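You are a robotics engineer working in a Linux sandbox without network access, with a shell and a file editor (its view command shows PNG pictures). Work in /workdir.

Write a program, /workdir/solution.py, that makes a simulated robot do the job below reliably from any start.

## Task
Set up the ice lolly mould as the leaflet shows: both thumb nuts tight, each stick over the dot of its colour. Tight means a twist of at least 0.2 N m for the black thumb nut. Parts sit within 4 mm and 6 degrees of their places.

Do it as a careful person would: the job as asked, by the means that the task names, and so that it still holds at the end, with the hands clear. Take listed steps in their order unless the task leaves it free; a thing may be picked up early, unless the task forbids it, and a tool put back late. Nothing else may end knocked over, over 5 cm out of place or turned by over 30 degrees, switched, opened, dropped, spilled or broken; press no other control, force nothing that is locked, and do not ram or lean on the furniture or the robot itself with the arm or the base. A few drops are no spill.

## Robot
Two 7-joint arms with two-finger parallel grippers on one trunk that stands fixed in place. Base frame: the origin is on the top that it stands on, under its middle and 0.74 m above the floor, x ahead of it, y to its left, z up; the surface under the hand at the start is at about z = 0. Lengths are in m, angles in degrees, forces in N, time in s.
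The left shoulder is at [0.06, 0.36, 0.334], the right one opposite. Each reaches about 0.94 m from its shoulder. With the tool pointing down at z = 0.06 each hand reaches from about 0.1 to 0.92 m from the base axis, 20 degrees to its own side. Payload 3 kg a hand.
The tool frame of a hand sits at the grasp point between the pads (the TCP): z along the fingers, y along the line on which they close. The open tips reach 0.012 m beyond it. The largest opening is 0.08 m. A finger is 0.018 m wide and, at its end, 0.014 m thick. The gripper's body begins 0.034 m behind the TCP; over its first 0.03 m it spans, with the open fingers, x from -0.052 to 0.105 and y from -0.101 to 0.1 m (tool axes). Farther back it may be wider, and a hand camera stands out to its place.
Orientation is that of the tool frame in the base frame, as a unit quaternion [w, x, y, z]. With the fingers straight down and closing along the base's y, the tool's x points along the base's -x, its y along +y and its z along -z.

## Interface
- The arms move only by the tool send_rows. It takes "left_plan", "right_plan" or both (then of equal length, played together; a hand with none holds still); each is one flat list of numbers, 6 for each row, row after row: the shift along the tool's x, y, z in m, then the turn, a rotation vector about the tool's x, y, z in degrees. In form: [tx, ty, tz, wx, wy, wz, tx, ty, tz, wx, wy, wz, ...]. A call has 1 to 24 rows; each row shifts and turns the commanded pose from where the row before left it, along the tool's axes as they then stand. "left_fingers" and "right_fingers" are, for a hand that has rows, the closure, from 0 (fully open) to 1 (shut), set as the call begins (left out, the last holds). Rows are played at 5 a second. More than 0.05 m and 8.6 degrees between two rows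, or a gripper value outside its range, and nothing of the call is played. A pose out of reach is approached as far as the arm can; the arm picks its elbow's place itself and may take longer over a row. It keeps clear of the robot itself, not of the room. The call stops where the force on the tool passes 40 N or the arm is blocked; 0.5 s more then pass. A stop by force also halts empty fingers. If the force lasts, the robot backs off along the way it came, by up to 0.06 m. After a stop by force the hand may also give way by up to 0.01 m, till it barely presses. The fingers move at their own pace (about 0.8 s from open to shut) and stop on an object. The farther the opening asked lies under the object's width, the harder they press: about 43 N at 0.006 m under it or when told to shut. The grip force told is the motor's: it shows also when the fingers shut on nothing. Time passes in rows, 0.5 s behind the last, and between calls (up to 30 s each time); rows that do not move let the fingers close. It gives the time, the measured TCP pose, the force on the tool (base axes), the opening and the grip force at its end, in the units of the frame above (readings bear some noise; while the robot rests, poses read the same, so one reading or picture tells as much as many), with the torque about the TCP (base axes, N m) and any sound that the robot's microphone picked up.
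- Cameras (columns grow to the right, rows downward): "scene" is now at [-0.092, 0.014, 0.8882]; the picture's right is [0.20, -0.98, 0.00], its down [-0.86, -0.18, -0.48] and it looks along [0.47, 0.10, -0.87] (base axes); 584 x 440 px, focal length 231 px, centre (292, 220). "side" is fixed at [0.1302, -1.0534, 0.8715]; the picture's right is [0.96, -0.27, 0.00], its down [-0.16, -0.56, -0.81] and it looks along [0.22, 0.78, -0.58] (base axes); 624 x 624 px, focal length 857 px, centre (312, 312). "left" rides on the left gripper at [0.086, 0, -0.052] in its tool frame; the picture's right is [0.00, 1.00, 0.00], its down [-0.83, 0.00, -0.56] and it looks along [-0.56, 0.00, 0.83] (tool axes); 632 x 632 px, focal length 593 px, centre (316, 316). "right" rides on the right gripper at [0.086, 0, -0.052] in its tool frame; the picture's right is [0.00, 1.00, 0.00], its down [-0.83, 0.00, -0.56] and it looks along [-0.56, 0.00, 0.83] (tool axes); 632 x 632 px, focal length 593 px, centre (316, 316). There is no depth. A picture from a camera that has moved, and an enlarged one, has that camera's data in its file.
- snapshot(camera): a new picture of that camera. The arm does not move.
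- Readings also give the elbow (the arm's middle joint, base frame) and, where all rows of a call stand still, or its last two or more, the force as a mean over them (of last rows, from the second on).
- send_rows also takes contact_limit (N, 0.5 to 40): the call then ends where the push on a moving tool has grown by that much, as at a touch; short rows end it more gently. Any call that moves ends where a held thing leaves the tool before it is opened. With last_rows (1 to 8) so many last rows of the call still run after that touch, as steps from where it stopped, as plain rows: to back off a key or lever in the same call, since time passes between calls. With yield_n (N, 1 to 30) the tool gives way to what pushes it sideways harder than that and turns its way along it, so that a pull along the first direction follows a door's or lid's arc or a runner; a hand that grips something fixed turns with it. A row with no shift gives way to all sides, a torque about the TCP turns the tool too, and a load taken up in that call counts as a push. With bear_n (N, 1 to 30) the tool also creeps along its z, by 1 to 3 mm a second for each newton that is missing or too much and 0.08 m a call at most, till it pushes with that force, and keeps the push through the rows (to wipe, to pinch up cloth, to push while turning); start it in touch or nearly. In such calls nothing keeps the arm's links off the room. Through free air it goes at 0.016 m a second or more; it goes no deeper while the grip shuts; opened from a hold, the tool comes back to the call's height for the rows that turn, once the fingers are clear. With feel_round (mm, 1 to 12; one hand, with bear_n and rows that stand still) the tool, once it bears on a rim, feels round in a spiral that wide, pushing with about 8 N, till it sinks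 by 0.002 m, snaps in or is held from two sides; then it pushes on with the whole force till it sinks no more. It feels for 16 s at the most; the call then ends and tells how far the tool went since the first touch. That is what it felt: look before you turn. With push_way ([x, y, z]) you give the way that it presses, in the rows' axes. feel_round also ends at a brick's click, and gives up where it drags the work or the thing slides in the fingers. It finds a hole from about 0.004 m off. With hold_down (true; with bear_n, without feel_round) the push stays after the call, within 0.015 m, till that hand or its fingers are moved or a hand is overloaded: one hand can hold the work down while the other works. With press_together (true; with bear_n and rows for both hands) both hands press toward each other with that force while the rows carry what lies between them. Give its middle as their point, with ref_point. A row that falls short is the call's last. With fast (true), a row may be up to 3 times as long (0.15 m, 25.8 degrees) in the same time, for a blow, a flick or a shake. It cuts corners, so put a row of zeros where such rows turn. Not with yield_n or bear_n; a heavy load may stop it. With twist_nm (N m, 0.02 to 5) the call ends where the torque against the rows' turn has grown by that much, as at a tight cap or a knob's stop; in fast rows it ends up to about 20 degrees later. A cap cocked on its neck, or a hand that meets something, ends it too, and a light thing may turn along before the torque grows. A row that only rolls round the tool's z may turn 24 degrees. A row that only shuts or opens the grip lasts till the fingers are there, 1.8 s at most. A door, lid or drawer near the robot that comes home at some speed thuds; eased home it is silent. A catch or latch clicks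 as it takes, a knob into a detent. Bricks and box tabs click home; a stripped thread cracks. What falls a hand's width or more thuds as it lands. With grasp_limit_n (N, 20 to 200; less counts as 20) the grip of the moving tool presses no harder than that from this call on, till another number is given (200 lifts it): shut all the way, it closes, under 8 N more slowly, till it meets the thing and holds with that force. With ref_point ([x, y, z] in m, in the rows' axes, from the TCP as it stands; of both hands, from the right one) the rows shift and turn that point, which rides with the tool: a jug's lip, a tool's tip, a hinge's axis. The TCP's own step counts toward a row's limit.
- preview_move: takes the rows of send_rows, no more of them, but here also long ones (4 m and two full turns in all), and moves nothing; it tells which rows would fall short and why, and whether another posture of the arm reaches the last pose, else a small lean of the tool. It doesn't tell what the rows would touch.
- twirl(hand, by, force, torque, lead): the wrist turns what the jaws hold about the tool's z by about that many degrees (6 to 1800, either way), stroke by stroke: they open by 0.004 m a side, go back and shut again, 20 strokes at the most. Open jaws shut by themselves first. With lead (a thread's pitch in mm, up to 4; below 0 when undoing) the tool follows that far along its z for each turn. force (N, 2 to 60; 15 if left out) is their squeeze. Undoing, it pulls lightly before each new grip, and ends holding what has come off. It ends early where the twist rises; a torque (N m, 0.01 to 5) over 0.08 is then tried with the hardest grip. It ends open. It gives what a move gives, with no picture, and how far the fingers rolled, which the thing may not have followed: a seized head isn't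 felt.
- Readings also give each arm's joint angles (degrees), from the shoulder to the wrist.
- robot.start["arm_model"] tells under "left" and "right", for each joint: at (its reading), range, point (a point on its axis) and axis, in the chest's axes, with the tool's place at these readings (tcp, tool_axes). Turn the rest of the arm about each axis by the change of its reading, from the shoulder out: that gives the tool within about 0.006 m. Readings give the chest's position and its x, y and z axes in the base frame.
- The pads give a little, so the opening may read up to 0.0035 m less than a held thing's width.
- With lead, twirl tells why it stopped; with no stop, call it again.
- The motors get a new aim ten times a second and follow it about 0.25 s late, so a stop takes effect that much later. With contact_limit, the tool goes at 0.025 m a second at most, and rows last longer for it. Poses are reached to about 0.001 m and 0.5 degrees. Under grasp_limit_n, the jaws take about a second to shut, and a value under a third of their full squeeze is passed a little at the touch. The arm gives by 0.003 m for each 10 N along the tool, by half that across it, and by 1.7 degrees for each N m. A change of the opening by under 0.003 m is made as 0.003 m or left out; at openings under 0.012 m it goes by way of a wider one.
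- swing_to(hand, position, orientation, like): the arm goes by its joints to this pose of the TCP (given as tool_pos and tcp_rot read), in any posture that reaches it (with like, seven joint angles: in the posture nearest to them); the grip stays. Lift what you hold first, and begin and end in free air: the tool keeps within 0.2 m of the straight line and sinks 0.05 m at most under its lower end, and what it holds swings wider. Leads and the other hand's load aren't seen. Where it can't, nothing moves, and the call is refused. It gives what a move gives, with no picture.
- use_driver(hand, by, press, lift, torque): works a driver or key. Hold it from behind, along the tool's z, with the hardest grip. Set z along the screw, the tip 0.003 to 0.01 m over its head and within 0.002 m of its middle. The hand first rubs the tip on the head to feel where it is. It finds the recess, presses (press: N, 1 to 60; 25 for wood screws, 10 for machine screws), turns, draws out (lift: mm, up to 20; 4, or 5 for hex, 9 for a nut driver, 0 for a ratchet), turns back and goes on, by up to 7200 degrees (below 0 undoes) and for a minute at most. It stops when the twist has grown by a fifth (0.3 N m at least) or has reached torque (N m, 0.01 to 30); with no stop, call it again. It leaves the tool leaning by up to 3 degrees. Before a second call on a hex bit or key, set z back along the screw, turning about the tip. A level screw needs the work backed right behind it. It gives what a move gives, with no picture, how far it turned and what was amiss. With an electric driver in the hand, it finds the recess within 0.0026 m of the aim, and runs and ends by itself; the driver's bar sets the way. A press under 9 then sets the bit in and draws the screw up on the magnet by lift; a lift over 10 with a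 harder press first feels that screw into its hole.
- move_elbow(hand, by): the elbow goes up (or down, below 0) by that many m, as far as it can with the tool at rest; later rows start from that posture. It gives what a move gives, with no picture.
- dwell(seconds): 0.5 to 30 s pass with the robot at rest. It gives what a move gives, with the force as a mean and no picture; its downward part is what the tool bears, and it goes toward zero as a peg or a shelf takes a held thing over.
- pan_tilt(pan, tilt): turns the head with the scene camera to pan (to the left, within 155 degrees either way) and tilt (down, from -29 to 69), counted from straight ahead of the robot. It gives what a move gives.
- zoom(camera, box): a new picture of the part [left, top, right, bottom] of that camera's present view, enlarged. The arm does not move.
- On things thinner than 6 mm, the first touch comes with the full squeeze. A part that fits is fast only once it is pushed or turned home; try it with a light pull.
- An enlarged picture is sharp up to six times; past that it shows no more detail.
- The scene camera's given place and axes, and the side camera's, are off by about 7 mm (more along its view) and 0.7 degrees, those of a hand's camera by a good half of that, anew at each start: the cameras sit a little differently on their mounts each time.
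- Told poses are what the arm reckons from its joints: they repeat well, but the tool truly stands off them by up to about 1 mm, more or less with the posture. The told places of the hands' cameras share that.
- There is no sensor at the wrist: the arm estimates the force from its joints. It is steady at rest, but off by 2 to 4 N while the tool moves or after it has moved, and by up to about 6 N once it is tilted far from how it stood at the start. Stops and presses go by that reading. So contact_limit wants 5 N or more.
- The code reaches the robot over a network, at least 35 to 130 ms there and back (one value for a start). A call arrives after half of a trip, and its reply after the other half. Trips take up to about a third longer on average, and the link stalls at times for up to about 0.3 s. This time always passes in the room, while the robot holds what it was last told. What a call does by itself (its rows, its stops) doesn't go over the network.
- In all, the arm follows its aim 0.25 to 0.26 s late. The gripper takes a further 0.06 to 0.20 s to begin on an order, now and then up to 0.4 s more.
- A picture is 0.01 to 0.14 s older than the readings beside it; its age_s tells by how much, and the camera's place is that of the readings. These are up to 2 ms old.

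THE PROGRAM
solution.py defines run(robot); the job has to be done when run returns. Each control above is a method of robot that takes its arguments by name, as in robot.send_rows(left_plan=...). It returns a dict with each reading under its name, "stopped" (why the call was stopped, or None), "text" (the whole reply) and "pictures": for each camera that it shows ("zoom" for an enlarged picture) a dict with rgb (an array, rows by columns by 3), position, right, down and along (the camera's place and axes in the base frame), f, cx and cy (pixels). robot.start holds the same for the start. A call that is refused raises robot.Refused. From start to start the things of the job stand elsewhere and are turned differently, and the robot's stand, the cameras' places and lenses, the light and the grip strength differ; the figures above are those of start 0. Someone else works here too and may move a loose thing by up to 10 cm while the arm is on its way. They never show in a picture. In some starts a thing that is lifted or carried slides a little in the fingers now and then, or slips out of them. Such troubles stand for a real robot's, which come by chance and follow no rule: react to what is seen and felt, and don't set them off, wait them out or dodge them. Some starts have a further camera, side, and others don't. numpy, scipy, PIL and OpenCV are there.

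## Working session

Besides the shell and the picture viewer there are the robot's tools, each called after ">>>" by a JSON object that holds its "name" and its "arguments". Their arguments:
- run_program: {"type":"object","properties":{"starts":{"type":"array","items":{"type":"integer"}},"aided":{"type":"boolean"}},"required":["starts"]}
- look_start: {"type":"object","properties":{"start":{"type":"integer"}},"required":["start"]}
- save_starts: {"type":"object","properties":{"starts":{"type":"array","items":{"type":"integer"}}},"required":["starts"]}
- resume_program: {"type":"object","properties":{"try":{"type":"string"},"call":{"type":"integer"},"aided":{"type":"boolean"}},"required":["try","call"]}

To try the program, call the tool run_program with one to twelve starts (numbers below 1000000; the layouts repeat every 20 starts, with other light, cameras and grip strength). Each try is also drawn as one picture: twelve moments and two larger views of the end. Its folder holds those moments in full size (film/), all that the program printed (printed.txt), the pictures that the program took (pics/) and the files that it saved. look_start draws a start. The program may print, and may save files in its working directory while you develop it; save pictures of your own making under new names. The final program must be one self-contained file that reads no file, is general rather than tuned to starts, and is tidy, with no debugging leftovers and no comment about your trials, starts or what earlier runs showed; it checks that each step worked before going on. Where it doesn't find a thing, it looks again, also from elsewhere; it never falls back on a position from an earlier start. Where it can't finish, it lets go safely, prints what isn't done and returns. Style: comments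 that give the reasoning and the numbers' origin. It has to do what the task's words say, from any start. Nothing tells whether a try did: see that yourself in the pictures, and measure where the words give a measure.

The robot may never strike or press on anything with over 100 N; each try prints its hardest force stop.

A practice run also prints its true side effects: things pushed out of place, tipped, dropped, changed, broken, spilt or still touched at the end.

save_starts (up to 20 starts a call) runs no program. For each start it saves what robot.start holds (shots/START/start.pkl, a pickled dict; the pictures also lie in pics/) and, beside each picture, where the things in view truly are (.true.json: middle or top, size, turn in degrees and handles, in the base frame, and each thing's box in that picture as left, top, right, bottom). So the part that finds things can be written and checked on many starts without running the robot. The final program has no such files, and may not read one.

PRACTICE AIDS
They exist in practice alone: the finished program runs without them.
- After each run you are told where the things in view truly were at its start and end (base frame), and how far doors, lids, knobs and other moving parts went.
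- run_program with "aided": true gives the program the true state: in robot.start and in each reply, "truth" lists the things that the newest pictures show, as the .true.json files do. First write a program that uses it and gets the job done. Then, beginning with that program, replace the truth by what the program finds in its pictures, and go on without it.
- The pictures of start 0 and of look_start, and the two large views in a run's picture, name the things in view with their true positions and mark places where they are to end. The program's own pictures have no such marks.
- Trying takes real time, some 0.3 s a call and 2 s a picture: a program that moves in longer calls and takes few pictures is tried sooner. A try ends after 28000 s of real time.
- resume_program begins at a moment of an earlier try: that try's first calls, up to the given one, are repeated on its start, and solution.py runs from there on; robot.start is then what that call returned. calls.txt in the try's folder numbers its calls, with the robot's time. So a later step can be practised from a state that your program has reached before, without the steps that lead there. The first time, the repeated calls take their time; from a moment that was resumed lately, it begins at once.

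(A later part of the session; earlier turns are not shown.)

```bash
cd /workdir && cat src/p3_arm*.py && cat src/p4_plan*.py
```

```text
# ---------------------------------------------------------------- the arms

BENCH = ((-0.08, -0.9), (0.76, 0.9))    # the most that the table can span, from the arms' feet on
DOWN = pose(pitch=180)                  # the tool with its fingers straight down
# The hand camera as drawn: 0.0864 m out, 0.052 m back, leaning in by 34.2 degrees.
LEAN = 34.22
MOUNT = pose(0.0864, 0, -0.052, pitch=-LEAN) @ pose(yaw=90)
# Shoulder to elbow to wrist to TCP with all joints at zero, from arm_model's points.
UPPER_ARM, FOREARM = np.array([0.0825, 0, 0.316]), np.array([-0.0825, 0, 0.384])
WRIST = np.array([-0.088, 0, 0.207])
OPEN = 0.08


class Trouble(Exception):
    """A step did not work out; it may be tried again after a new look."""


class Slip(Trouble):
    """A part has left the fingers."""

    def __init__(self, thing):
        super().__init__(f"the {thing.shape.name} slipped out of the fingers")
        self.thing = thing


class Refusal(Trouble):
    """The robot would not begin a move."""


def finger_solids(gap):
    """The fingers as the hand camera sees them, in the tool's frame."""
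    return [np.array([(x, side * (gap / 2 + y), z) for x in (-0.0105, 0.0105)
                      for y, z in ((0, 0.013), (0.016, 0.013), (0, -0.034), (0.034, -0.034))])
            for side in (-1, 1)]


@functools.cache
def hand_boxes(gap):
    """Low and high corners of boxes around the hand, in the tool's frame."""
    g = gap / 2
    return np.array([
        ((-0.009, g, -0.010), (0.009, g + 0.015, 0.012)),           # finger tips
        ((-0.009, -g - 0.015, -0.010), (0.009, -g, 0.012)),
        ((-0.011, g, -0.034), (0.011, g + 0.026, -0.010)),          # finger roots
        ((-0.011, -g - 0.026, -0.034), (0.011, -g, -0.010)),
        ((-0.023, -0.102, -0.070), (0.023, 0.102, -0.034)),         # palm
        ((-0.032, -0.102, -0.100), (0.032, 0.102, -0.070)),
        ((-0.052, -0.025, -0.125), (0.118, 0.025, -0.042)),         # camera and its clamp
        ((-0.047, -0.095, -0.160), (0.047, 0.095, -0.100))])        # last link


def balls(a, b, radius):
    """Balls (x, y, z, radius) that fill a rod from a to b."""
    span = np.subtract(b, a)
    count = int(norm(span) / 0.03) + 2
    rod = np.full((count, 4), radius)
    rod[:, :3] = a + np.arange(count)[:, None] / (count - 1) * span
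    return rod


# The head's mast leans back from a bracket on a round foot between the arms.
MAST = np.vstack([balls((0, 0, 0.11), (-0.16, 0, 0.85), 0.025),
                  balls((-0.08, 0, 0.08), (0.04, 0, 0.08), 0.036),
                  balls((0, 0, 0.01), (0, 0, 0.04), 0.055)])


class Arm:
    def __init__(self, robot, readings, side):
        self.robot, self.readings, self.side = robot, readings, side
        model = robot.start["arm_model"][side]
        self.shoulder = np.add(robot.start["chest position"], model["point"][0])
        self.column = balls(self.shoulder * (1, 1, 0), self.shoulder, 0.069)
        self.low, self.high = np.array(model["range"], float).T
        self.out = 1 if side == "left" else -1
        # The left arm is the right one's mirror image: its rolling joints count backwards.
        self.signs = np.where(np.arange(7) % 2, 1, -self.out)
        self.mount = MOUNT
        self.barred = []            # poses that the robot would not or could not reach
        self.aim = self.tool        # the commanded pose, from which rows count
        self.held = self.grip = None
        self.grasp = None           # the tool in the held part's frame, as last measured
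        self.taken = None           # the picture of that part as the fingers had just closed on it
        self.askew = False          # whether it has to be set down and taken anew

    def read(self, name):
        return np.array(self.readings[f"{self.side}_{name}"], float)

    @property
    def tool(self):
        return rigid(Rotation.from_quat(np.roll(self.read("tcp_rot"), -1)).as_matrix(),
                     self.read("tool_pos"))

    @property
    def joints(self):
        return self.read("joint angles")

    @property
    def gap(self):
        return float(self.read("finger_gap"))

    def forward(self, joints):
        """The tool's pose at these joint angles, and balls that fill the moving links."""
        q = joints * self.signs
        R = turn(2, q[0]) @ turn(1, q[1]) @ turn(2, q[2])
        elbow = self.shoulder + R @ UPPER_ARM
        R = R @ turn(1, q[3])
        wrist, elbow_axis = elbow + R @ FOREARM, R[:, 1]
        R = R @ turn(2, q[4]) @ turn(1, q[5])
        tool = rigid(R @ turn(2, q[6]), wrist + R @ WRIST)
        return tool, np.vstack([balls(elbow - 0.05 * elbow_axis, elbow + 0.05 * elbow_axis, 0.065),
                                balls(elbow, wrist, 0.07),
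                                balls(wrist - 0.055 * R[:, 1], wrist + 0.055 * R[:, 1], 0.055),
                                balls(*apply(tool, [(0, 0, -0.17), (0, 0, -0.25)]), 0.05)])

    def postures(self, tool):
        """All joint angles that reach a pose, in closed form for each angle of joint 7."""
        q7 = np.arange(self.low[6], self.high[6], 1.5) * self.signs[6]
        R6 = tool[:3, :3] @ turn(2, -q7)
        span = tool[:3, 3] - R6 @ WRIST - self.shoulder
        with np.errstate(invalid="ignore"):
            # The span from shoulder to wrist sets the elbow by the law of cosines.
            bend = np.arccos(((span ** 2).sum(1) - UPPER_ARM @ UPPER_ARM - FOREARM @ FOREARM)
                             / (2 * norm(UPPER_ARM) * norm(FOREARM)))
            q4 = np.degrees(bend + np.arctan2(*UPPER_ARM[::2]) - np.arctan2(*FOREARM[::2]))
            # Joints 5 and 6 turn that span as the hand sees it into the forearm's.
            u = turn(1, -q4) @ UPPER_ARM + FOREARM
            v = np.einsum("nji,nj->ni", R6, span)
            first = np.arcsin(-v[:, 1] / u[:, 0])
            found = []
            for q5 in (first, np.pi - first):
                q6 = np.arctan2(u[:, 0] * np.cos(q5), u[:, 2]) - np.arctan2(v[:, 0], v[:, 2])
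                q5, q6 = np.degrees([q5, q6])
                R = R6 @ turn(1, -q6) @ turn(2, -q5) @ turn(1, -q4)
                q1, q2, q3 = np.degrees([np.arctan2(R[:, 1, 2], R[:, 0, 2]), np.arccos(R[:, 2, 2]),
                                         np.arctan2(R[:, 2, 1], -R[:, 2, 0])])
                found += [np.stack([q1, q2, q3, q4, q5, q6, q7], 1),
                          np.stack([q1 + 180, -q2, q3 + 180, q4, q5, q6, q7], 1)]
            q = np.vstack(found) * self.signs
            q[:, :6] = (q[:, :6] + 180) % 360 - 180
        return q[np.isfinite(q).all(1)]

    def strain(self, q):
        """How awkward postures are: near a joint's end, stretched, or twisted."""
        room = np.minimum(q - self.low, self.high - q)
        room[..., 3] = np.minimum(room[..., 3], q[..., 3] - 30)     # straight at 27 degrees
        room[..., 5] = np.minimum(room[..., 5], q[..., 5] + 5)      # wrist singular at 0
        cost = (((16 - room).clip(0) / 8) ** 2).sum(-1)
        cost += (q[..., 2] / 70) ** 2 + (q[..., 4] / 110) ** 2 + ((100 - q[..., 3]).clip(0) / 40) ** 2
        return np.where(room.min(-1) > 5, cost, np.inf)

    def upper(self, joints):
        """Balls that fill the arm from its foot to its elbow."""
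        q = joints * self.signs
        R = turn(2, q[0]) @ turn(1, q[1])
        return np.vstack([self.column, balls(self.shoulder - 0.08 * R[:, 1], self.shoulder + 0.08 * R[:, 1], 0.07),
                          balls(self.shoulder, self.shoulder + R @ turn(2, q[2]) @ UPPER_ARM, 0.07)])

    def body(self, joints):
        """Balls that fill the whole arm."""
        tool, links = self.forward(joints)
        return np.vstack([self.upper(joints), links, balls(*apply(tool, [(0, 0, -0.07), (0, 0, -0.1)]), 0.11)])

    def call(self, control, **arguments):
        """Send a control and keep its readings.  Notices a part that has gone."""
        try:
            reply = getattr(self.robot, control)(**arguments)
        except self.robot.Refused as refusal:
            raise Refusal(f"{control} was refused: {refusal}") from None
        self.readings.update(reply)
        if self.held and (self.gap < 0.3 * self.grip.width or "left the tool" in (reply["stopped"] or "")):
            thing, self.held, self.aim = self.held, None, self.tool
            thing.pose = self.tool @ inv(self.grasp)
            raise Slip(thing)
        return reply

    def rows(self, start, end, count):
        """Equal rows along the straight line between two poses."""
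        step = rotvec(inv(start) @ end) / count
        shift = (end[:3, 3] - start[:3, 3]) / count
        R, spin = start[:3, :3], Rotation.from_rotvec(step, degrees=True).as_matrix()
        rows = []
        for _ in range(count):
            rows += [*map(float, shift @ R), *map(float, step)]
            R = R @ spin
        return rows

    def can_go(self, *poses):
        """Whether the robot itself finds these straight moves in reach."""
        path = [self.aim, *poses]
        rows = sum((self.rows(a, b, 4) for a, b in zip(path, poses)), [])
        return "fall short" not in self.robot.preview_move(**{f"{self.side}_plan": rows})["text"]

    def line(self, goal, speed=0.15, touch=None):
        """Go straight to a pose.  With touch (N), stop at a contact and return False."""
        distance, angle = apart(self.aim, goal)
        # A row lasts 0.2 s and may turn by 8.6 degrees.
        left = int(max(1, np.ceil(distance / (0.2 * speed)), np.ceil(angle / 7.5)))
        limit = {"contact_limit": touch} if touch else {}
        while left:
            start, count = self.aim, min(left, 24)
            rows = self.rows(start, goal, left)[:6 * count]
            reply = self.call("send_rows", **{f"{self.side}_plan": rows}, **limit)
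            for row in np.reshape(rows, (-1, 6)):
                self.aim = self.aim @ nudge(row)
            left -= count
            if touch and reply["stopped"] and "as much as was asked" in reply["stopped"]:
                # The commanded pose stays on the line, as far along as the tool got.
                way = goal[:3, 3] - start[:3, 3]
                done = np.clip((self.tool - start)[:3, 3] @ way / (way @ way + 1e-12), 0, 1)
                self.aim = blend(start, goal, done)
                return False
            self.check(reply, goal)
        return True

    def swing(self, joints, halvings=3):
        """Go by the joints to a posture; in two halves, where one swing won't do."""
        start, goal = self.joints, self.forward(joints)[0]
        path = np.array([self.forward(q)[0][:3, 3] for q in np.linspace(start, joints, 9)])
        # swing_to's own bounds are 0.2 m off the line and 0.05 m down.
        if not halvings or (norm(path - np.linspace(path[0], path[-1], 9), axis=1).max() < 0.16
                            and path[:, 2].min() > path[[0, -1], 2].min() - 0.04):
            try:
                reply = self.call("swing_to", hand=self.side, position=goal[:3, 3].tolist(), like=joints.tolist(),
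                                  orientation=np.roll(Rotation.from_matrix(goal[:3, :3]).as_quat(), 1).tolist())
                self.aim = goal
                self.check(reply, goal)
                return
            except Refusal:
                if not halvings:
                    raise
        self.swing((start + joints) / 2, halvings - 1)
        self.swing(joints, halvings - 1)

    def check(self, reply, goal):
        """Make sure that the tool has followed its aim; if not, that goal is not tried again."""
        if reply["stopped"] or not near(self.tool, self.aim, 0.008, 3):
            self.aim = self.tool
            self.barred.append(goal)
            raise Trouble(f"the {self.side} arm fell short: {reply['stopped']}")

    def fingers(self, gap, force=200):
        """Drive the fingers to an opening; 200 N stands for no limit."""
        self.call("send_rows", grasp_limit_n=force,
                  **{f"{self.side}_plan": [0.0] * 6,
                     f"{self.side}_fingers": float(np.clip(1 - gap / OPEN, 0, 1))})

    def look(self):
        # A picture is older than its readings, so let the arm come to rest first.
        self.call("send_rows", **{f"{self.side}_plan": [0.0] * 6})
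        return View(self.robot.snapshot(camera=self.side)["pictures"][self.side], self)


# ---------------------------------------------------------------- planning moves

CORNERS = grid((0, 1), (0, 1), (0, 1))
# An idle arm waits out to its own side and high, where it hides nothing.  The bulge of
# its shoulder leaves the other arm room ahead of it, or in the second posture beside it.
PARKED = np.array([30.0, -15, -95, 116, -15, 75, 0]), np.array([-65.0, -10, 0, 120, 0, 72, 0])


def outside(boxes, points):
    """Each point's distance from the nearest of the boxes."""
    p, boxes = np.ascontiguousarray(points.T), boxes[..., None]
    beyond = np.maximum(np.maximum(boxes[:, 0] - p, p - boxes[:, 1]), 0)
    return np.sqrt((beyond ** 2).sum(1).min(0))


def box_room(boxes, where, clutter):
    """The least distance of boxes from the clutter, up to 0.03 m, and their corners."""
    corners = apply(where, np.where(CORNERS[:, None], boxes[:, 0], boxes[:, 1]).reshape(-1, 3))
    low, high = corners.min(0) - 0.03, corners.max(0) + 0.03
    close = clutter[slice(*np.searchsorted(clutter[:, 1], (low[1], high[1])))]
    close = close[(close[:, 2] > low[2]) & (close[:, 0] > low[0]) & (close[:, 0] < high[0])]
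    return outside(boxes, (close - where[:3, 3]) @ where[:3, :3]).min(initial=0.03), corners


def load_room(shape, where, clutter):
    return box_room(shape.box[None], where, clutter)[0]


def ball_room(boxes, where, *groups):
    """The least distance of boxes from some groups of balls."""
    spots = np.vstack(groups)
    return (outside(boxes, apply(inv(where), spots[:, :3])) - spots[:, 3]).min()


class Bench:
    """What stands where, and how the arms get about without touching it."""

    def __init__(self, robot):
        self.robot = robot
        readings = dict(robot.start)
        self.arms = [Arm(robot, readings, side) for side in ("left", "right")]
        self.things = []
        self.wall = 0.6         # how far ahead the arms may go; cautious until it is measured
        self.park(PARKED[0])

    def park(self, posture):
        """Choose how an idle arm waits.  The controller wants about 0.01 m between its own links."""
        self.rest = posture
        self.still = {arm: np.vstack([MAST, self.other(arm).body(posture)]) + (0, 0, 0, 0.01) for arm in self.arms}
        return True

    def other(self, arm):
        return self.arms[arm is self.arms[0]]

    def all(self, *shapes):
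        return [thing for thing in self.things if thing.shape in shapes]

    def held(self):
        return [arm.held for arm in self.arms if arm.held]

    def clutter(self, but=()):
        """Points on everything that the hand must not touch, in the order of their y."""
        but = [*but, *self.held()]
        points = np.vstack([np.zeros((0, 3))] + [apply(thing.pose, thing.shape.skin)
                                                 for thing in self.things if thing not in but])
        return np.asfortranarray(points[np.argsort(points[:, 1])])

    def floor(self, points):
        """The height of the table, or of the board on it, under each point."""
        height = np.zeros(np.shape(points)[:-1])
        for board in self.all(TRAY, HOLDER):
            over = np.abs(apply(inv(board.pose), points)) < board.shape.box[1]
            height = np.where(over[..., 0] & over[..., 1], BOARD_Z, height)
        return height

    def hand_room(self, tool, gap, clutter):
        """The hand's least distance from things, table and wall, counted up to 0.03 m."""
        room, corners = box_room(hand_boxes(gap), tool, clutter)
        return min(room, (corners[:, 2] - self.floor(corners)).min(), self.wall - corners[:, 0].max())

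    def own_room(self, arm, tool, gap):
        """The hand's least distance from the rest of the robot."""
        return ball_room(hand_boxes(gap), tool, self.still[arm], arm.column + (0, 0, 0, 0.01))

    def link_room(self, arm, joints, clutter):
        """The least distance of the arm's links from all of these."""
        links = arm.forward(joints)[1]
        low, high = links[:, :3].min(0) - 0.11, links[:, :3].max(0) + 0.11
        close = clutter[(clutter[:, 2] > low[2]) & (clutter[:, 0] < high[0])]
        spots = np.vstack([self.still[arm], np.c_[close, np.zeros(len(close))]])
        gaps = cdist(links[:, :3], spots[:, :3]) - links[:, 3:] - spots[:, 3]
        return min(gaps.min(), (links[:, 2] - links[:, 3]).min(),
                   self.wall - (links[:, 0] + links[:, 3]).max())

    def reach(self, arm, poses, gap, clutter):
        """The cost of going straight through these poses, and the posture to begin in."""
        if (any(self.hand_room(tool, gap, clutter) < 0.0004 for tool in poses[::-1])
                or any(near(tool, barred, 0.01, 5) for barred in arm.barred for tool in poses)):
            return np.inf, None
        own = min(self.own_room(arm, tool, gap) for tool in poses)
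        if own < 0 or not np.isfinite(arm.strain(arm.postures(poses[-1]))).any():
            return np.inf, None
        q = arm.postures(poses[0])
        cost = arm.strain(q)
        chain, cost = [q[cost < 10]], cost[cost < 10]
        for tool in poses[1:]:      # the arm takes the nearest posture; a jump means there is none
            q = arm.postures(tool)
            if not len(q) or not np.isfinite(cost).any():
                return np.inf, None
            q = q[cdist(chain[-1], q).argmin(1)]
            jump = np.abs(q - chain[-1]).max(1)
            cost = np.maximum(cost, arm.strain(q) + ((jump - 25).clip(0) / 10) ** 2)
            chain.append(q)
        best = np.inf, None
        cost = cost + (max(0, 0.04 - own) / 0.02) ** 2
        for i in np.argsort(cost)[::2]:
            if cost[i] > min(best[0] - 0.1, 10):
                break
            links = min(self.link_room(arm, q[i], clutter) for q in (chain[0], chain[-1]))
            total = cost[i] + (max(0, 0.04 - links) / 0.02) ** 2
            if links > 0.005 and total < best[0]:
                best = total, chain[0][i]
        return best

    def room_at(self, arm, joints, clutter):
        """The least distance of arm, hand and load from anything, in one posture."""
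        tool = arm.forward(joints)[0]
        rooms = [self.hand_room(tool, arm.gap, clutter), self.own_room(arm, tool, arm.gap),
                 self.link_room(arm, joints, clutter)]
        if arm.held:        # the robot keeps clear of itself, but knows nothing of its load
            shape, where = arm.held.shape, tool @ inv(arm.grasp)
            rooms += [load_room(shape, where, clutter),
                      ball_room(shape.box[None], where, self.still[arm], arm.upper(joints))]
        return min(rooms)

    def route(self, arm, goal, refused):
        """Postures to swing through, so that the way to the goal is clear."""
        clutter, start = self.clutter(), arm.joints

        def clear(a, b, margin):
            if any(np.abs(np.r_[a, b] - swing).max() < 12 for swing in refused):
                return False
            count = max(12, int(np.abs(b - a)[:6].max() / 4))
            return all(self.room_at(arm, a + k / count * (b - a), clutter) >= margin
                       for k in sorted(range(1, count), key=lambda k: k % 4))

        # Leaning the shoulder back lifts the hand and bending the elbow draws it in.
        # The arm's turn, its stretch and the hand's roll may each be done early or late.
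        vias = []
        for (lift, bend), (turned, stretched), rolled, twist in itertools.product(
                ((0, 0), (15, 0), (20, 20), (15, -15), (30, 0), (0, -25), (40, 25), (30, -20)),
                ((0.5, 0.5), (0.5, 0.2), (0.5, 0.8), (0.25, 0.25), (0.75, 0.75), (0, 0), (1, 1)),
                (0.5, 1, 0), (1, 0)):
            via = start + np.array([turned, stretched] * 3 + [rolled]) * (goal - start)
            via = via * (1, 1, twist, 1, twist, 1, 1) + (0, -lift, 0, bend, 0, lift - bend, 0)
            if np.isfinite(arm.strain(via)):
                vias.append(via)
        most = min(0.028, *(self.room_at(arm, q, clutter) for q in (start, goal)))
        for margin in (most - 0.003, min(most - 0.003, 0.008)):
            if clear(start, goal, margin):
                return [goal]
            firsts, lasts = [], []
            for via in vias:
                first, last = clear(start, via, margin), clear(via, goal, margin)
                if first and last:
                    return [via, goal]
                firsts, lasts = firsts + [via] * first, lasts + [via] * last
            for first, last in itertools.product(firsts[::4], lasts[::4]):
                if clear(first, last, margin):
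                    return [first, last, goal]
        return None

    def stand_off(self, arm, joints):
        """A posture like this one, 0.045 m or more from the mast and the other arm.
        Closer than that, swing_to may find no way, while straight moves still do."""
        tool, clutter = arm.forward(joints)[0], self.clutter()
        best, most = joints, self.own_room(arm, tool, arm.gap)
        for yaw in range(0, 360, 30) if most < 0.045 else ():
            aside = pose(*turn(2, yaw) @ (0.06, 0, 0.02)) @ tool
            q = min(arm.postures(aside), key=lambda q: norm(q - joints), default=joints)
            room = self.own_room(arm, aside, arm.gap)
            if (room > most and np.abs(q - joints).max() < 25 and arm.strain(q) < 10
                    and self.room_at(arm, q, clutter) > 0.008):
                best, most = q, room
        return best

    def travel(self, arm, joints):
        """Swing to a posture, after the other arm has made room."""
        idle = self.other(arm)
        if np.abs(idle.joints - self.rest)[:4].max() > 15 and joints is not self.rest:
            self.travel(idle, self.rest)
        here, refused = arm.joints, []
        start, goal = self.stand_off(arm, here), self.stand_off(arm, joints)
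        if start is not here:
            arm.line(arm.forward(start)[0])
        while len(refused) < 5 and (route := self.route(arm, goal, refused)):
            try:
                for posture in route:
                    arm.swing(posture)
                if goal is not joints:
                    arm.line(arm.forward(joints)[0])
                return
            except Refusal:
                refused.append(np.r_[arm.joints, posture])
        arm.barred.append(arm.forward(joints)[0])
        raise Refusal(f"the {arm.side} arm has no clear way")

    def look_from(self, arm, tools):
        """A picture from the best of some tool poses, each given with a cost; or None."""
        clutter = self.clutter()
        options = [(extra, *self.reach(arm, [tool], OPEN, clutter)) for extra, tool in tools]
        for _, cost, joints in sorted(options, key=lambda entry: entry[0] + entry[1])[:2]:
            if np.isfinite(cost) and self.room_at(arm, joints, clutter) > 0.005:
                with contextlib.suppress(Refusal):
                    self.travel(arm, joints)
                    return arm.look()
        return None

    def draw_back(self, arm):
        """Straight up and away from the wall, which a swing's arc could meet."""
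        x, y, z = arm.aim[:3, 3]
        arm.line(pose(min(0, self.wall - 0.22 - x), 0, max(0, 0.36 - z)) @ arm.aim, speed=0.2)


def facing(point, yaw, pitch, distance):
    """The tool pose whose camera looks at a point from that far."""
    R = (pose(yaw=yaw) @ DOWN @ pose(pitch=pitch))[:3, :3]
    return rigid(R, point - R @ apply(MOUNT, (0, 0, distance)))
```

```bash
cd /workdir && grep -c FAIL sim_cup.txt sim_stick.txt sim_nut.txt; wc -l sim_*.txt; grep FAIL sim_*.txt | cut -c1-170; ps aux | grep sim.py | head; cat tr ln sn pn | head -60; cat off.py
```

```text
sim_cup.txt:7
sim_stick.txt:6
sim_nut.txt:7
   80 sim_cup.txt
   40 sim_nut.txt
   80 sim_stick.txt
  200 total
sim_cup.txt:cup 4 FAIL r2 [ 84 -70] seatl0 seatl0 seatl0 seatr0 seatr10 park T T 18s
sim_cup.txt:cup 5 FAIL r3 [111 270] park T T 16s
sim_cup.txt:cup 7 FAIL r3 [218  43] seatl0 park aside:cup3 park aside:cup3 park sweep[432 145] park sweep[448  87] park sweep[448  27] park sweep[448 115] park sweep[448 
sim_cup.txt:cup 19 FAIL r1 [190 275] seatr0 seatl-20 seatl25 seatl30 seatl40 park T T 65s
sim_cup.txt:cup 20 FAIL r3 [198  68] seatr0 seatr0 seatl0 seatr-10 seatl10 park aside:cup3 park aside:cup3 park sweep[390  16] park sweep[390 -32] park sweep[442  -2] par
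sim_cup.txt:cup 26 FAIL r1 [201 310] seatr0 seatr0 seatl0 seatl0 seatl10 park T T 61s
sim_cup.txt:cup 79 FAIL r2 [202 265] park T T 10s
sim_nut.txt:nut 10 FAIL r2 [123 -17] seatl0 park T T 16s
sim_nut.txt:nut 17 FAIL r2 [61 31] seatr0 park T T 2s
sim_nut.txt:nut 19 FAIL r2 [108   3] seatl10 park T T 19s
sim_nut.txt:nut 21 FAIL r2 [ 307 -367] seatr25 park aside:stick1 park aside:stick0 park aside:stick1 park T T 13s
sim_nut.txt:nut 24 FAIL r1 [ 195 -288] park T T 12s
sim_nut.txt:nut 34 FAIL r1 [ 248 -169] seatl0 park T T 17s
sim_nut.txt:nut 36 FAIL r2 [ 252 -389] seatr20 aside:nut2 aside:nut2 aside:nut2 aside:nut2 aside:nut2 aside:nut2 aside:nut2 aside:nut2 aside:nut2 aside:nut2 aside:nut2 as
sim_stick.txt:stick 21 FAIL r0 [ 196 -337] park T T 7s
sim_stick.txt:stick 29 FAIL r0 [ 213 -227] seatr25 park T T 20s
sim_stick.txt:stick 30 FAIL r0 [281 -98] park aside:stick0 park aside:stick0 park sweep[420  65] park sweep[378  41] park sweep[420  65] park sweep[378  41] park sweep[42
sim_stick.txt:stick 37 FAIL r0 [392 114] seatr0 park sweep[426  94] park aside:stick0 park aside:stick0 park sweep[ 524 -132] park sweep[ 592 -132] park sweep[ 544 -180] 
sim_stick.txt:stick 49 FAIL r1 [ 455 -163] seatr10 park sweep[ 455 -115] park T T 18s
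sim_stick.txt:stick 57 FAIL r0 [336 141] seatr0 park aside:stick1 park aside:stick0 park T T 40s
agent    12574  0.0  0.0   4320  2644 ?        S    10:45   0:00 grep sim.py
#!/bin/bash
# troubles of a batch, with the plan before each
for d in runs/$1_*; do echo "== $d"; grep -E '^(PLAN|DETOUR|TIGHTEN|TROUBLE|FALLEN|CRASH|EASE|PUSH)|^  #' $d/log.txt | awk '/^  #/{n=$1;next} /^(PLAN|DETOUR|TIGHTEN|PUSH)/{p=$0; sub(/ \(.*/,"",p);next} {print n, "[" p "]", $0; p=""}' | sed 's/TROUBLE //; s/; the commanded.*//' | uniq -f1 -c | cut -c7-${W:-190}; done
#!/bin/bash
# ln RUN from to : log lines between call numbers
awk -v a=$2 -v b=$3 '/^  #/{n=substr($1,2)+0} n>=a&&n<=b' runs/$1/log.txt | grep -v -e snapshot -e '^  File' -e '^    ' | sed 's/: the force on the tool changed by as much.*//; s/; the commanded.*//; s/send_rows/rows/; s/grasp_limit_n/lim/; s/, / /g; s/ ([0-9]*)//' | sed "s/^  //" | cut -c1-${W:-230}
#!/usr/bin/env python3
"""sn RUN n n n : raw snapshots, upright, in v/a.png"""
import sys,os; sys.path.insert(0,'/workdir')
from off import *
ims=[]; S=int(os.environ.get('S',420))
for n in sys.argv[2:]:
    r=pickle.load(open(glob.glob(f'runs/{sys.argv[1]}/snap{int(n):04d}_*')[0],'rb'))
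    im=cv2.resize(list(r['pictures'].values())[0]['rgb'][::-1,::-1],(S,S),interpolation=cv2.INTER_AREA); cv2.putText(im,n,(2,14),0,.5,(255,0,0)); ims.append(im)
show(ims,int(os.environ.get('C',3)))
#!/usr/bin/env python3
"""pn RUN from to [step] | pn RUN = n n n: pictures of pics/, upright, in v/a.png"""
import sys,os,glob,cv2,numpy as np
S=int(os.environ.get('S',260)); C=int(os.environ.get('C',6))
fs=sorted(glob.glob(f'runs/{sys.argv[1]}/pics/*.png'),key=lambda f:int(os.path.basename(f).split('_')[0]))
num=lambda f:int(os.path.basename(f).split('_')[0])
if sys.argv[2]=='=': fs=[f for f in fs if num(f) in map(int,sys.argv[3:])]
else: fs=[f for f in fs if int(sys.argv[2])<=num(f)<=int(sys.argv[3])][::int((sys.argv[4:]+[1])[0])]
M=np.zeros((S*((len(fs)+C-1)//C),S*min(C,len(fs)),3),'u1')
for k,f in enumerate(fs):
    im=cv2.imread(f); im=cv2.resize(im if 'scene' in f else im[::-1,::-1],(S,S),interpolation=cv2.INTER_AREA); cv2.putText(im,os.path.basename(f)[:-4],(2,14),0,.45,(0,0,255)); M[k//C*S:k//C*S+S,k%C*S:k%C*S+S]=im
cv2.imwrite('v/a.png',M); print(len(fs))
"""offline helpers"""
import pickle,glob,time,sys,re
from main import *
import main
np.set_printoptions(precision=3,suppress=True,linewidth=170)
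def sub(f,a,b):
    s=open(f).read(); assert s.count(a)>=1,(f,a); open(f,'w').write(s.replace(a,b))
class FakeRobot:
    Refused=Exception
    def __init__(s,run): s.start=pickle.load(open(f'{run}/start.pkl','rb'))
def load(b,f):
    r=pickle.load(open(f,'rb')); h=r['hand']; b.arms[0].readings.update(r['read'])
    v=View(list(r['pictures'].values())[0],{'left':b.arms[0],'right':b.arms[1]}.get(h)); v.truth=r.get('truth'); v.file=f; v.raw=list(r['pictures'].values())[0]['rgb']; return v
def views(b,run,tag): return [load(b,f) for f in sorted(glob.glob(f'{run}/snap*_{tag}.pkl'))]
def fmt(T): return '(%.1f %.1f %.1f y%.1f t%.1f)'%(*(T[:3,3]*1000),np.degrees(np.arctan2(T[1,0],T[0,0])),tilt(T))
def draw(v,items,scale=1,blockers=()):
    im=cv2.resize(v.raw,None,fx=scale,fy=scale,interpolation=cv2.INTER_CUBIC)
    for sh,T in items:
        p,w=v.edges(sh,T,blockers)
        for u in (v.project(apply(T,p))+0.5)*scale-0.5: cv2.circle(im,tuple(np.rint(u).astype(int).tolist()),0 if scale<2 else 1,(255,0,0),-1)
    return im[::-1,::-1].copy() if v.arm else im
def show(ims,cols=3,f='v/a.png'):
    h=max(i.shape[0] for i in ims); w=max(i.shape[1] for i in ims); M=np.zeros((h*((len(ims)+cols-1)//cols),w*cols,3),'u1')
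    for k,i in enumerate(ims): M[k//cols*h:k//cols*h+i.shape[0],k%cols*w:k%cols*w+i.shape[1]]=i
    cv2.imwrite(f,M[...,::-1])
def terr(T,truth,name):
    d=[np.array(t['centre'][:2])-T[:2,3] for t in truth if t['name'].endswith(name)]
    return round(1000*min(map(norm,d)),1) if d else None
def resurvey(run):
    """repeat the survey's reckoning on the saved pictures of a run"""
    b=Job(FakeRobot(run)); A=views(b,run,'survey')+views(b,run,'scene')+views(b,run,'frame'); sc=[v for v in A if not v.arm][0]; A=[v for v in A if v.arm]
    V=[v for v in A if v.tool[2,3]>.45]
    b.things=[Thing(LEAFLET,find_leaflet(sc,V))]
    b.frame=Thing(FRAME,level(best_fit(FRAME,V,pose(),UNCALIBRATED,b.blockers()),0)); b.things.append(b.frame); W=[]
    for a in b.arms[::-1]:
        L=[v for v in A if v.arm is a and v not in V]+[None]*4; b.view_of=lambda *x:L.pop(0)
        W+=b.calibrate(a,[v for v in V if v.arm is a],0)
    b.read_dots(W)
    b.ends=b.table_ends(V); b.find_boards(V); return b,V,sc
import dev
def at(run,n):
    """job state as last saved before call n, and the view of call n"""
    run=glob.glob(f'runs/{run:03d}_*')[0] if isinstance(run,int) else run
    b=Job(FakeRobot(run)); dev.restore(b,[f for f in sorted(glob.glob(run+'/state*')) if int(f[-8:-4])<=n][-1])
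    return b,load(b,glob.glob(f'{run}/snap{n:04d}_*')[0])
```

```bash
cd /workdir; W=150 ./tr 029
```

```text
== runs/029_start100
1 #130 [PLAN cup left 0.1 0.0 0 0 0] the cup slipped out of the fingers
1 #353 [PLAN thumb nut left 0.0 0.8 0 0 0] the thumb nut is not where it was
1 #409 [PLAN thumb nut left 0.0 0.8 0 0 0] the thumb nut slipped out of the fingers
1 #461 [PLAN thumb nut left 0.2 0.6 0 0 0] the thumb nut is not where it was
1 #519 [PLAN thumb nut left 0.4 0.6 0 0 0] the thumb nut is not where it was
1 #577 [PLAN thumb nut left 0.3 0.6 0 0 0] the thumb nut is not where it was
2 #634 [PLAN thumb nut left 0.1 0.6 0 0 0] the thumb nut is not where it was
1 #1031 [PLAN pink stick right 0.4 0.0 0 0 5] the pink stick slipped out of the fingers
== runs/029_start101
1 #101 [PLAN cup left 0.2 0.0 0 0 3] the cup slipped out of the fingers
1 #457 [PLAN thumb nut right 4.9 1.8 25 0 1] the thumb nut slipped out of the fingers
7 #524 [] no loose thumb nut was found
== runs/029_start102
1 #98 [PLAN cup left 0.0 0.3 0 0 4] the cup slipped out of the fingers
1 #349 [PLAN thumb nut left 0.0 0.2 0 0 1] the thumb nut slipped out of the fingers
1 #829 [PLAN green stick right 0.2 0.0 0 0 2] the green stick slipped out of the fingers
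== runs/029_start104
1 #278 [PLAN guide bar right 2.9 2.7 0 0 0] the guide bar slipped out of the fingers
1 #360 [PLAN thumb nut left 0.3 0.6 0 0 1] the thumb nut slipped out of the fingers
1 #835 [PLAN green stick right 1.0 1.2 10 0 1] the green stick slipped out of the fingers
== runs/029_start106
1 #427 [PLAN thumb nut right 0.1 0.9 0 0 1] the thumb nut slipped out of the fingers
1 #502 [DETOUR yellow stick right 8.2 3.8 -50 False] the yellow stick is not where it was
1 #577 [PLAN thumb nut left 2.2 2.0 30 0 1] the thumb nut is not where it was
1 #614 [PLAN thumb nut left 5.6 5.3 30 0 1] the thumb nut is not where it was
1 #651 [PLAN thumb nut left 3.8 3.7 30 0 1] the thumb nut is not where it was
1 #688 [PLAN thumb nut left 5.6 5.3 30 0 1] the thumb nut is not where it was
1 #725 [PLAN thumb nut left 3.9 3.7 30 0 1] the thumb nut is not where it was
1 #762 [PLAN thumb nut left 5.6 5.3 30 0 1] the thumb nut is not where it was
== runs/029_start107
1 #177 [PLAN cup right 0.3 0.0 0 0 1] the cup slipped out of the fingers
1 #242 [PLAN cup right 0.7 0.7 10 0 5] no hand gets at the cup
1 #264 [] no hand gets at the cup
1 #305 [DETOUR cup left 2.7 3.1 -40 True] the cup is not where it was
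5 #337 [] no hand gets at the cup
== runs/029_start109
1 #451 [PLAN thumb nut left 5.0 1.3 20 0 1] the thumb nut slipped out of the fingers
1 #705 [PLAN yellow stick right 0.1 0.8 0 0 4] the yellow stick slipped out of the fingers
1 #829 [DETOUR yellow stick right 7.0 6.1 -70 True] the yellow stick slipped out of the fingers
1 #912 [DETOUR yellow stick left 5.9 6.6 -70 True] the tray is not where it was
6 #926 [] the tray is not where it was
== runs/029_start43
1 #185 [PLAN cup right 0.7 1.1 -10 0 0] the cup slipped out of the fingers
1 #435 [PLAN thumb nut left 0.0 3.1 0 0 0] the thumb nut slipped out of the fingers
1 #754 [PLAN yellow stick left 0.0 0.0 0 0 5] the yellow stick slipped out of the fingers
1 #870 [DETOUR yellow stick right 12.1 12.1 0 True] the yellow stick is not where it was
1 #975 [PLAN green stick left 0.6 0.1 0 0 2] the green stick slipped out of the fingers
7 #1023 [] the tray is not where it was
== runs/029_start83
1 #77 [PLAN cup left 0.0 0.0 0 0 4] the left arm fell short: stopped in row 12 (left hand): the force on the tool passed its limit at 40 N (the 
1 #152 [PLAN cup right 0.0 0.2 0 0 1] the cup slipped out of the fingers
1 #281 [PLAN cup left 1.5 1.5 20 0 1] the left arm fell short: stopped in row 12 (left hand): the force on the tool passed its limit at 40 N (th
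1 #335 [DETOUR cup right 12.0 15.9 0 True] the cup slipped out of the fingers
3 #384 [DETOUR cup right 12.0 12.0 0 True] the cup slipped out of the fingers
1 #551 [DETOUR cup right 12.0 15.9 0 True] the cup slipped out of the fingers
1 #604 [DETOUR cup right 12.0 15.9 0 True] the cup is not where it was
1 #657 [DETOUR cup right 12.0 15.9 0 True] the cup slipped out of the fingers
1 #710 [DETOUR cup right 12.0 13.3 0 True] the cup is not where it was
== runs/029_start85
1 #302 [PLAN thumb nut left 0.7 1.0 10 0 1] the thumb nut has slid in the fingers
1 #612 [PLAN pink stick right 0.0 0.1 0 0 2] the pink stick slipped out of the fingers
== runs/029_start92
1 #99 [PLAN cup right 0.0 0.2 0 0 5] the cup slipped out of the fingers
1 #546 [PLAN thumb nut right 0.7 0.8 -10 0 1] the thumb nut has slid in the fingers
1 #559 [DETOUR thumb nut right 0 0.7 -10 True] the thumb nut slipped out of the fingers
1 #610 [DETOUR thumb nut left 2.0 2.0 0 True] the thumb nut is not where it was
2 #650 [DETOUR thumb nut right 2.0 2.0 0 True] the thumb nut is not where it was
1 #725 [DETOUR thumb nut right 2.0 2.3 0 True] the thumb nut is not where it was
1 #787 [PUSH thumb nut left False True [  74. -128.    0.]] no loose thumb nut was found
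1 #944 [PLAN thumb nut left 4.2 3.3 -50 0 1] the thumb nut slipped out of the fingers
== runs/029_start99
1 #276 [PLAN guide bar right 1.1 1.0 0 0 0] the right arm fell short: stopped in row 3 (right hand): the force on the tool passed its limit at 4
```

```bash
cd /workdir && ./ln 029_start83 62 80; echo ....; ./ln 029_start83 268 283; echo ....; ./ln 029_start83 318 336
```

```text
#62 121.1 rows l  p[0.4392 -0.0456 0.118] F[2.1 -0.3 0.2] g0.061/0.0 q[46 20 1 126 0 33 73]
see cup (438.8 -45.6 81.3 y26.3 t0.0) (438.7 -45.7 82.2 y26.2 t0.0) 0.96 True
 both (438.5 -45.7 82.3 y26.3 t0.1)
#64 123.5 rows l {'contact_limit': 8} p[0.439 -0.0455 0.083] F[1.0 -1.3 0.2] g0.061/0.1 q[46 25 1 126 0 29 73]
#65 125.0 rows l {'lim': 200 'fingers': 1.0} p[0.439 -0.0455 0.0832] F[0.9 -1.3 0.3] g0.0452/22.6 q[46 25 1 126 0 29 73]
#66 125.7 rows l  p[0.439 -0.0455 0.0832] F[1.1 -1.4 0.3] g0.0452/22.7 q[46 25 1 126 0 29 73]
#68 126.9 rows l  p[0.4389 -0.0449 0.1134] F[0.8 -1.1 -1.3] g0.0452/22.1 q[46 21 1 126 0 32 73]
#69 128.3 rows l  p[0.4384 -0.0454 0.2331] F[1.5 0.1 -0.6] g0.0452/23.0 q[46 8 1 124 0 48 73]
#70 133.2 swing_to l  p[0.2724 0.0318 0.2328] F[2.0 -1.4 0.1] g0.0452/22.6 q[57 -19 0 155 0 44 -107]
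#71 134.0 rows l  p[0.2724 0.0317 0.2327] F[1.9 -1.4 0.1] g0.0452/22.7 q[57 -19 0 155 0 44 -106]
DRIFT cup 5 [0.18 0.31 0.55]
held cup [ 0.7  0.2 -0.8] [-1.  -0.5 -0.1] [0.64 0.6 ]
base frame (220.6 16.6 0.0 y16.1 t0.0) (220.3 16.1 -0.7 y16.2 t0.1) 0.99
miss [ 1.38  0.92 73.74]
#73 138.7 rows l {'contact_limit': 8} p[0.2713 0.0309 0.1595] F[0.0 -0.8 -0.2] g0.0452/22.9 q[56 -7 1 157 -2 31 -105]
#74 139.4 rows l  p[0.2713 0.0309 0.1597] F[0.0 -0.7 -0.3] g0.0452/23.3 q[56 -7 1 157 -2 31 -105]
DRIFT cup 5 [0.13 0.24 0.47]
held cup [ 0.3  0.1 -0.3] [ 0.  -0.3 -0.1] [0.66 0.66]
base frame (220.3 16.1 0.0 y16.2 t0.0) (220.5 16.5 -0.3 y16.0 t0.1) 0.95
miss [0.47 0.54 0.2 ]
#76 142.6 rows l {'contact_limit': 6} p[0.2711 0.0316 0.1481] F[0.8 -2.0 -0.6] g0.0452/22.3 q[56 -6 1 158 -2 29 -105]
entry (0 0) 8.4
#77 145.8 rows l {'contact_limit': 6} p[0.2714 0.0312 0.0919] F[0.7 0.5 -0.3] g0.0452/22.6 q[56 5 1 157 -3 18 -104] !! stopped in row 12 (left hand): the force on the tool passed its limit at 40 N (the readings are from after the 
TROUBLE the left arm fell short: stopped in row 12 (left hand): the force on the tool passed its limit at 40 N (the readings are from after the stop)
#79 147.2 rows l  p[0.2713 0.031 0.1263] F[0.5 0.1 -1.4] g0.0452/23.8 q[55 -1 2 158 -2 25 -105]
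....
#269 499.0 rows l  p[0.3296 0.5327 0.1168] F[1.0 0.7 0.6] g0.0452/22.5 q[-26 -4 -12 159 17 42 22]
#270 500.6 rows l  p[0.3417 0.5746 0.2359] F[1.1 0.4 0.4] g0.0452/22.5 q[-29 -16 -13 149 8 64 28]
#271 503.9 swing_to l  p[0.1918 0.0085 0.235] F[1.7 0.0 -1.4] g0.0452/23.2 q[60 -19 2 154 26 52 61]
#272 504.6 rows l  p[0.1923 0.0087 0.2351] F[1.7 0.1 -1.4] g0.0452/22.5 q[60 -19 2 154 26 52 61]
DRIFT cup 9 [0.14 0.21 0.3]
held cup [-0.9  0.2 -1. ] [-0.2  5.2 -0.2] [0.67 0.6 ]
base frame (220.3 16.5 0.0 y16.0 t0.0) (220.6 16.7 -0.4 y16.0 t0.1) 0.99
miss [15.97  5.62 73.57]
#274 509.3 rows l {'contact_limit': 8} p[0.1693 0.002 0.1627] F[0.5 -1.1 0.0] g0.0452/23.5 q[62 -10 8 159 29 35 62]
#275 510.1 rows l  p[0.1693 0.0021 0.1628] F[0.6 -1.2 0.0] g0.0452/22.7 q[62 -10 8 159 29 35 62]
DRIFT cup 9 [0.05 0.13 0.23]
held cup [ 1.3 -0.1 -1. ] [-0.5 -2.9 -0.5] [0.75 0.57]
base frame (220.6 16.7 0.0 y16.0 t0.0) (220.7 16.6 -0.0 y15.9 t0.1) 0.98
miss [3.34 2.03 1.67]
#277 511.9 rows l {'contact_limit': 8} p[0.1698 0.0015 0.1618] F[1.9 -1.2 -0.9] g0.0452/23.1 q[63 -9 6 158 33 36 57]
#278 512.6 rows l  p[0.1698 0.0015 0.1618] F[1.9 -1.2 -1.2] g0.0452/22.5 q[63 -9 6 158 33 36 57]
DRIFT cup 9 [0.04 0.11 0.21]
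held cup [ 0.3 -0.2 -0.3] [-0.2 -0.   0.1] [0.72 0.72]
base frame (220.7 16.6 0.0 y15.9 t0.0) (220.7 16.5 0.1 y15.9 t0.1) 0.99
miss [0.05 0.62 0.33]
#280 516.0 rows l {'contact_limit': 6} p[0.1696 0.0014 0.1511] F[1.1 -0.9 1.5] g0.0452/23.5 q[63 -7 6 158 34 34 56]
entry (0 0) 7.4
#281 519.1 rows l {'contact_limit': 6} p[0.1697 0.0019 0.0942] F[-1.0 -0.2 1.7] g0.0452/22.6 q[64 4 8 157 43 26 47] !! stopped in row 12 (left hand): the force on the tool passed its limit at 40 N (the readings are from after the 
TROUBLE the left arm fell short: stopped in row 12 (left hand): the force on the tool passed its limit at 40 N (the readings are from after the stop)
#283 520.5 rows l  p[0.1696 0.0026 0.129] F[2.5 -1.5 -2.0] g0.0452/23.2 q[63 -3 7 158 37 31 52]
....
#318 574.3 swing_to r  p[0.2162 -0.0035 0.2575] F[-0.4 -0.6 0.3] g0.0542/0.1 q[68 -23 1 155 -13 46 -96]
#319 575.1 rows r  p[0.2161 -0.0035 0.2575] F[-0.4 -0.5 0.1] g0.0542/0.1 q[68 -23 1 155 -13 46 -95]
#321 580.3 swing_to r  p[0.1793 0.0531 0.2771] F[0.0 0.6 -0.1] g0.0542/0.1 q[76 -17 -5 146 11 50 91]
#322 581.5 rows r  p[0.1273 0.0234 0.2575] F[0.2 -0.3 0.6] g0.0542/0.1 q[78 -23 -1 155 13 46 95]
#323 582.2 rows r  p[0.1274 0.0229 0.2574] F[0.7 0.4 0.7] g0.0542/0.1 q[78 -23 -1 155 13 46 95]
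base frame (220.5 16.5 0.0 y16.1 t0.0) (220.5 16.2 0.1 y16.0 t0.2) 0.79
sits cup False 0.45
base frame (220.5 16.2 0.0 y16.0 t0.0) (220.5 16.2 0.1 y16.0 t0.2) 0.79
sits cup (-0.6 0.0 0.5 y-0.4 t0.7) 0.99
INSPECT cup [169.   2.  50.] 3 (168.0 1.2 91.5 y15.6 t0.7) 1
DETOUR cup right 12.0 15.9 0 True (7.6 23.3 -14.5 y120.0 t90.0) (379.5 102.4 24.0 y51.7 t90.3) (305.3 -500.4 16.0 y150.0 t84.4)
#325 586.7 rows r {'lim': 200 'fingers': 0.762} p[0.1274 0.0229 0.2573] F[0.8 0.3 0.7] g0.0192/0.1 q[78 -23 -1 155 13 46 95]
#326 588.0 rows r  p[0.1799 0.0527 0.2776] F[-0.7 0.3 0.4] g0.0192/0.1 q[75 -17 -4 146 12 50 90]
#327 595.0 swing_to r  p[0.3828 0.128 0.2079] F[-0.9 -0.3 -0.2] g0.0192/0.0 q[50 22 7 105 -1 67 -174]
#328 595.8 rows r  p[0.3827 0.128 0.2078] F[-0.9 -0.4 -0.2] g0.0192/0.1 q[50 22 7 105 -1 67 -174]
see cup (379.5 102.4 24.0 y51.7 t90.3) (379.8 101.9 23.2 y51.0 t90.3) 0.67 True
#330 597.6 rows r  p[0.3637 0.1044 0.0914] F[-0.1 -0.7 0.2] g0.0192/0.1 q[51 29 6 114 -2 51 -174]
#331 598.4 rows r  p[0.3637 0.1046 0.0918] F[-0.1 -0.7 0.2] g0.0192/0.1 q[51 29 6 114 -2 51 -174]
see cup (379.8 101.9 23.2 y51.0 t90.3) (378.7 101.5 22.0 y49.6 t90.3) 0.51 True
 both (378.3 100.2 19.9 y49.7 t90.2)
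#333 601.0 rows r {'contact_limit': 8} p[0.3632 0.1035 0.0529] F[0.4 -0.8 -0.3] g0.0192/0.1 q[52 33 4 114 -1 47 -173]
#334 602.2 rows r {'lim': 200 'fingers': 1.0} p[0.363 0.1033 0.0528] F[0.0 -0.7 -0.4] g0.0/17.5 q[52 33 4 114 -1 47 -173]
#335 602.9 rows r  p[0.363 0.1033 0.0528] F[0.0 -0.6 -0.4] g0.0/17.3 q[52 33 4 114 -1 47 -173]
TROUBLE the cup slipped out of the fingers
#336 603.9 rows r {'lim': 200 'fingers': 0.887} p[0.363 0.1033 0.0528] F[0.0 -0.6 -0.4] g0.01/0.2 q[52 33 4 114 -1 47 -173]
```

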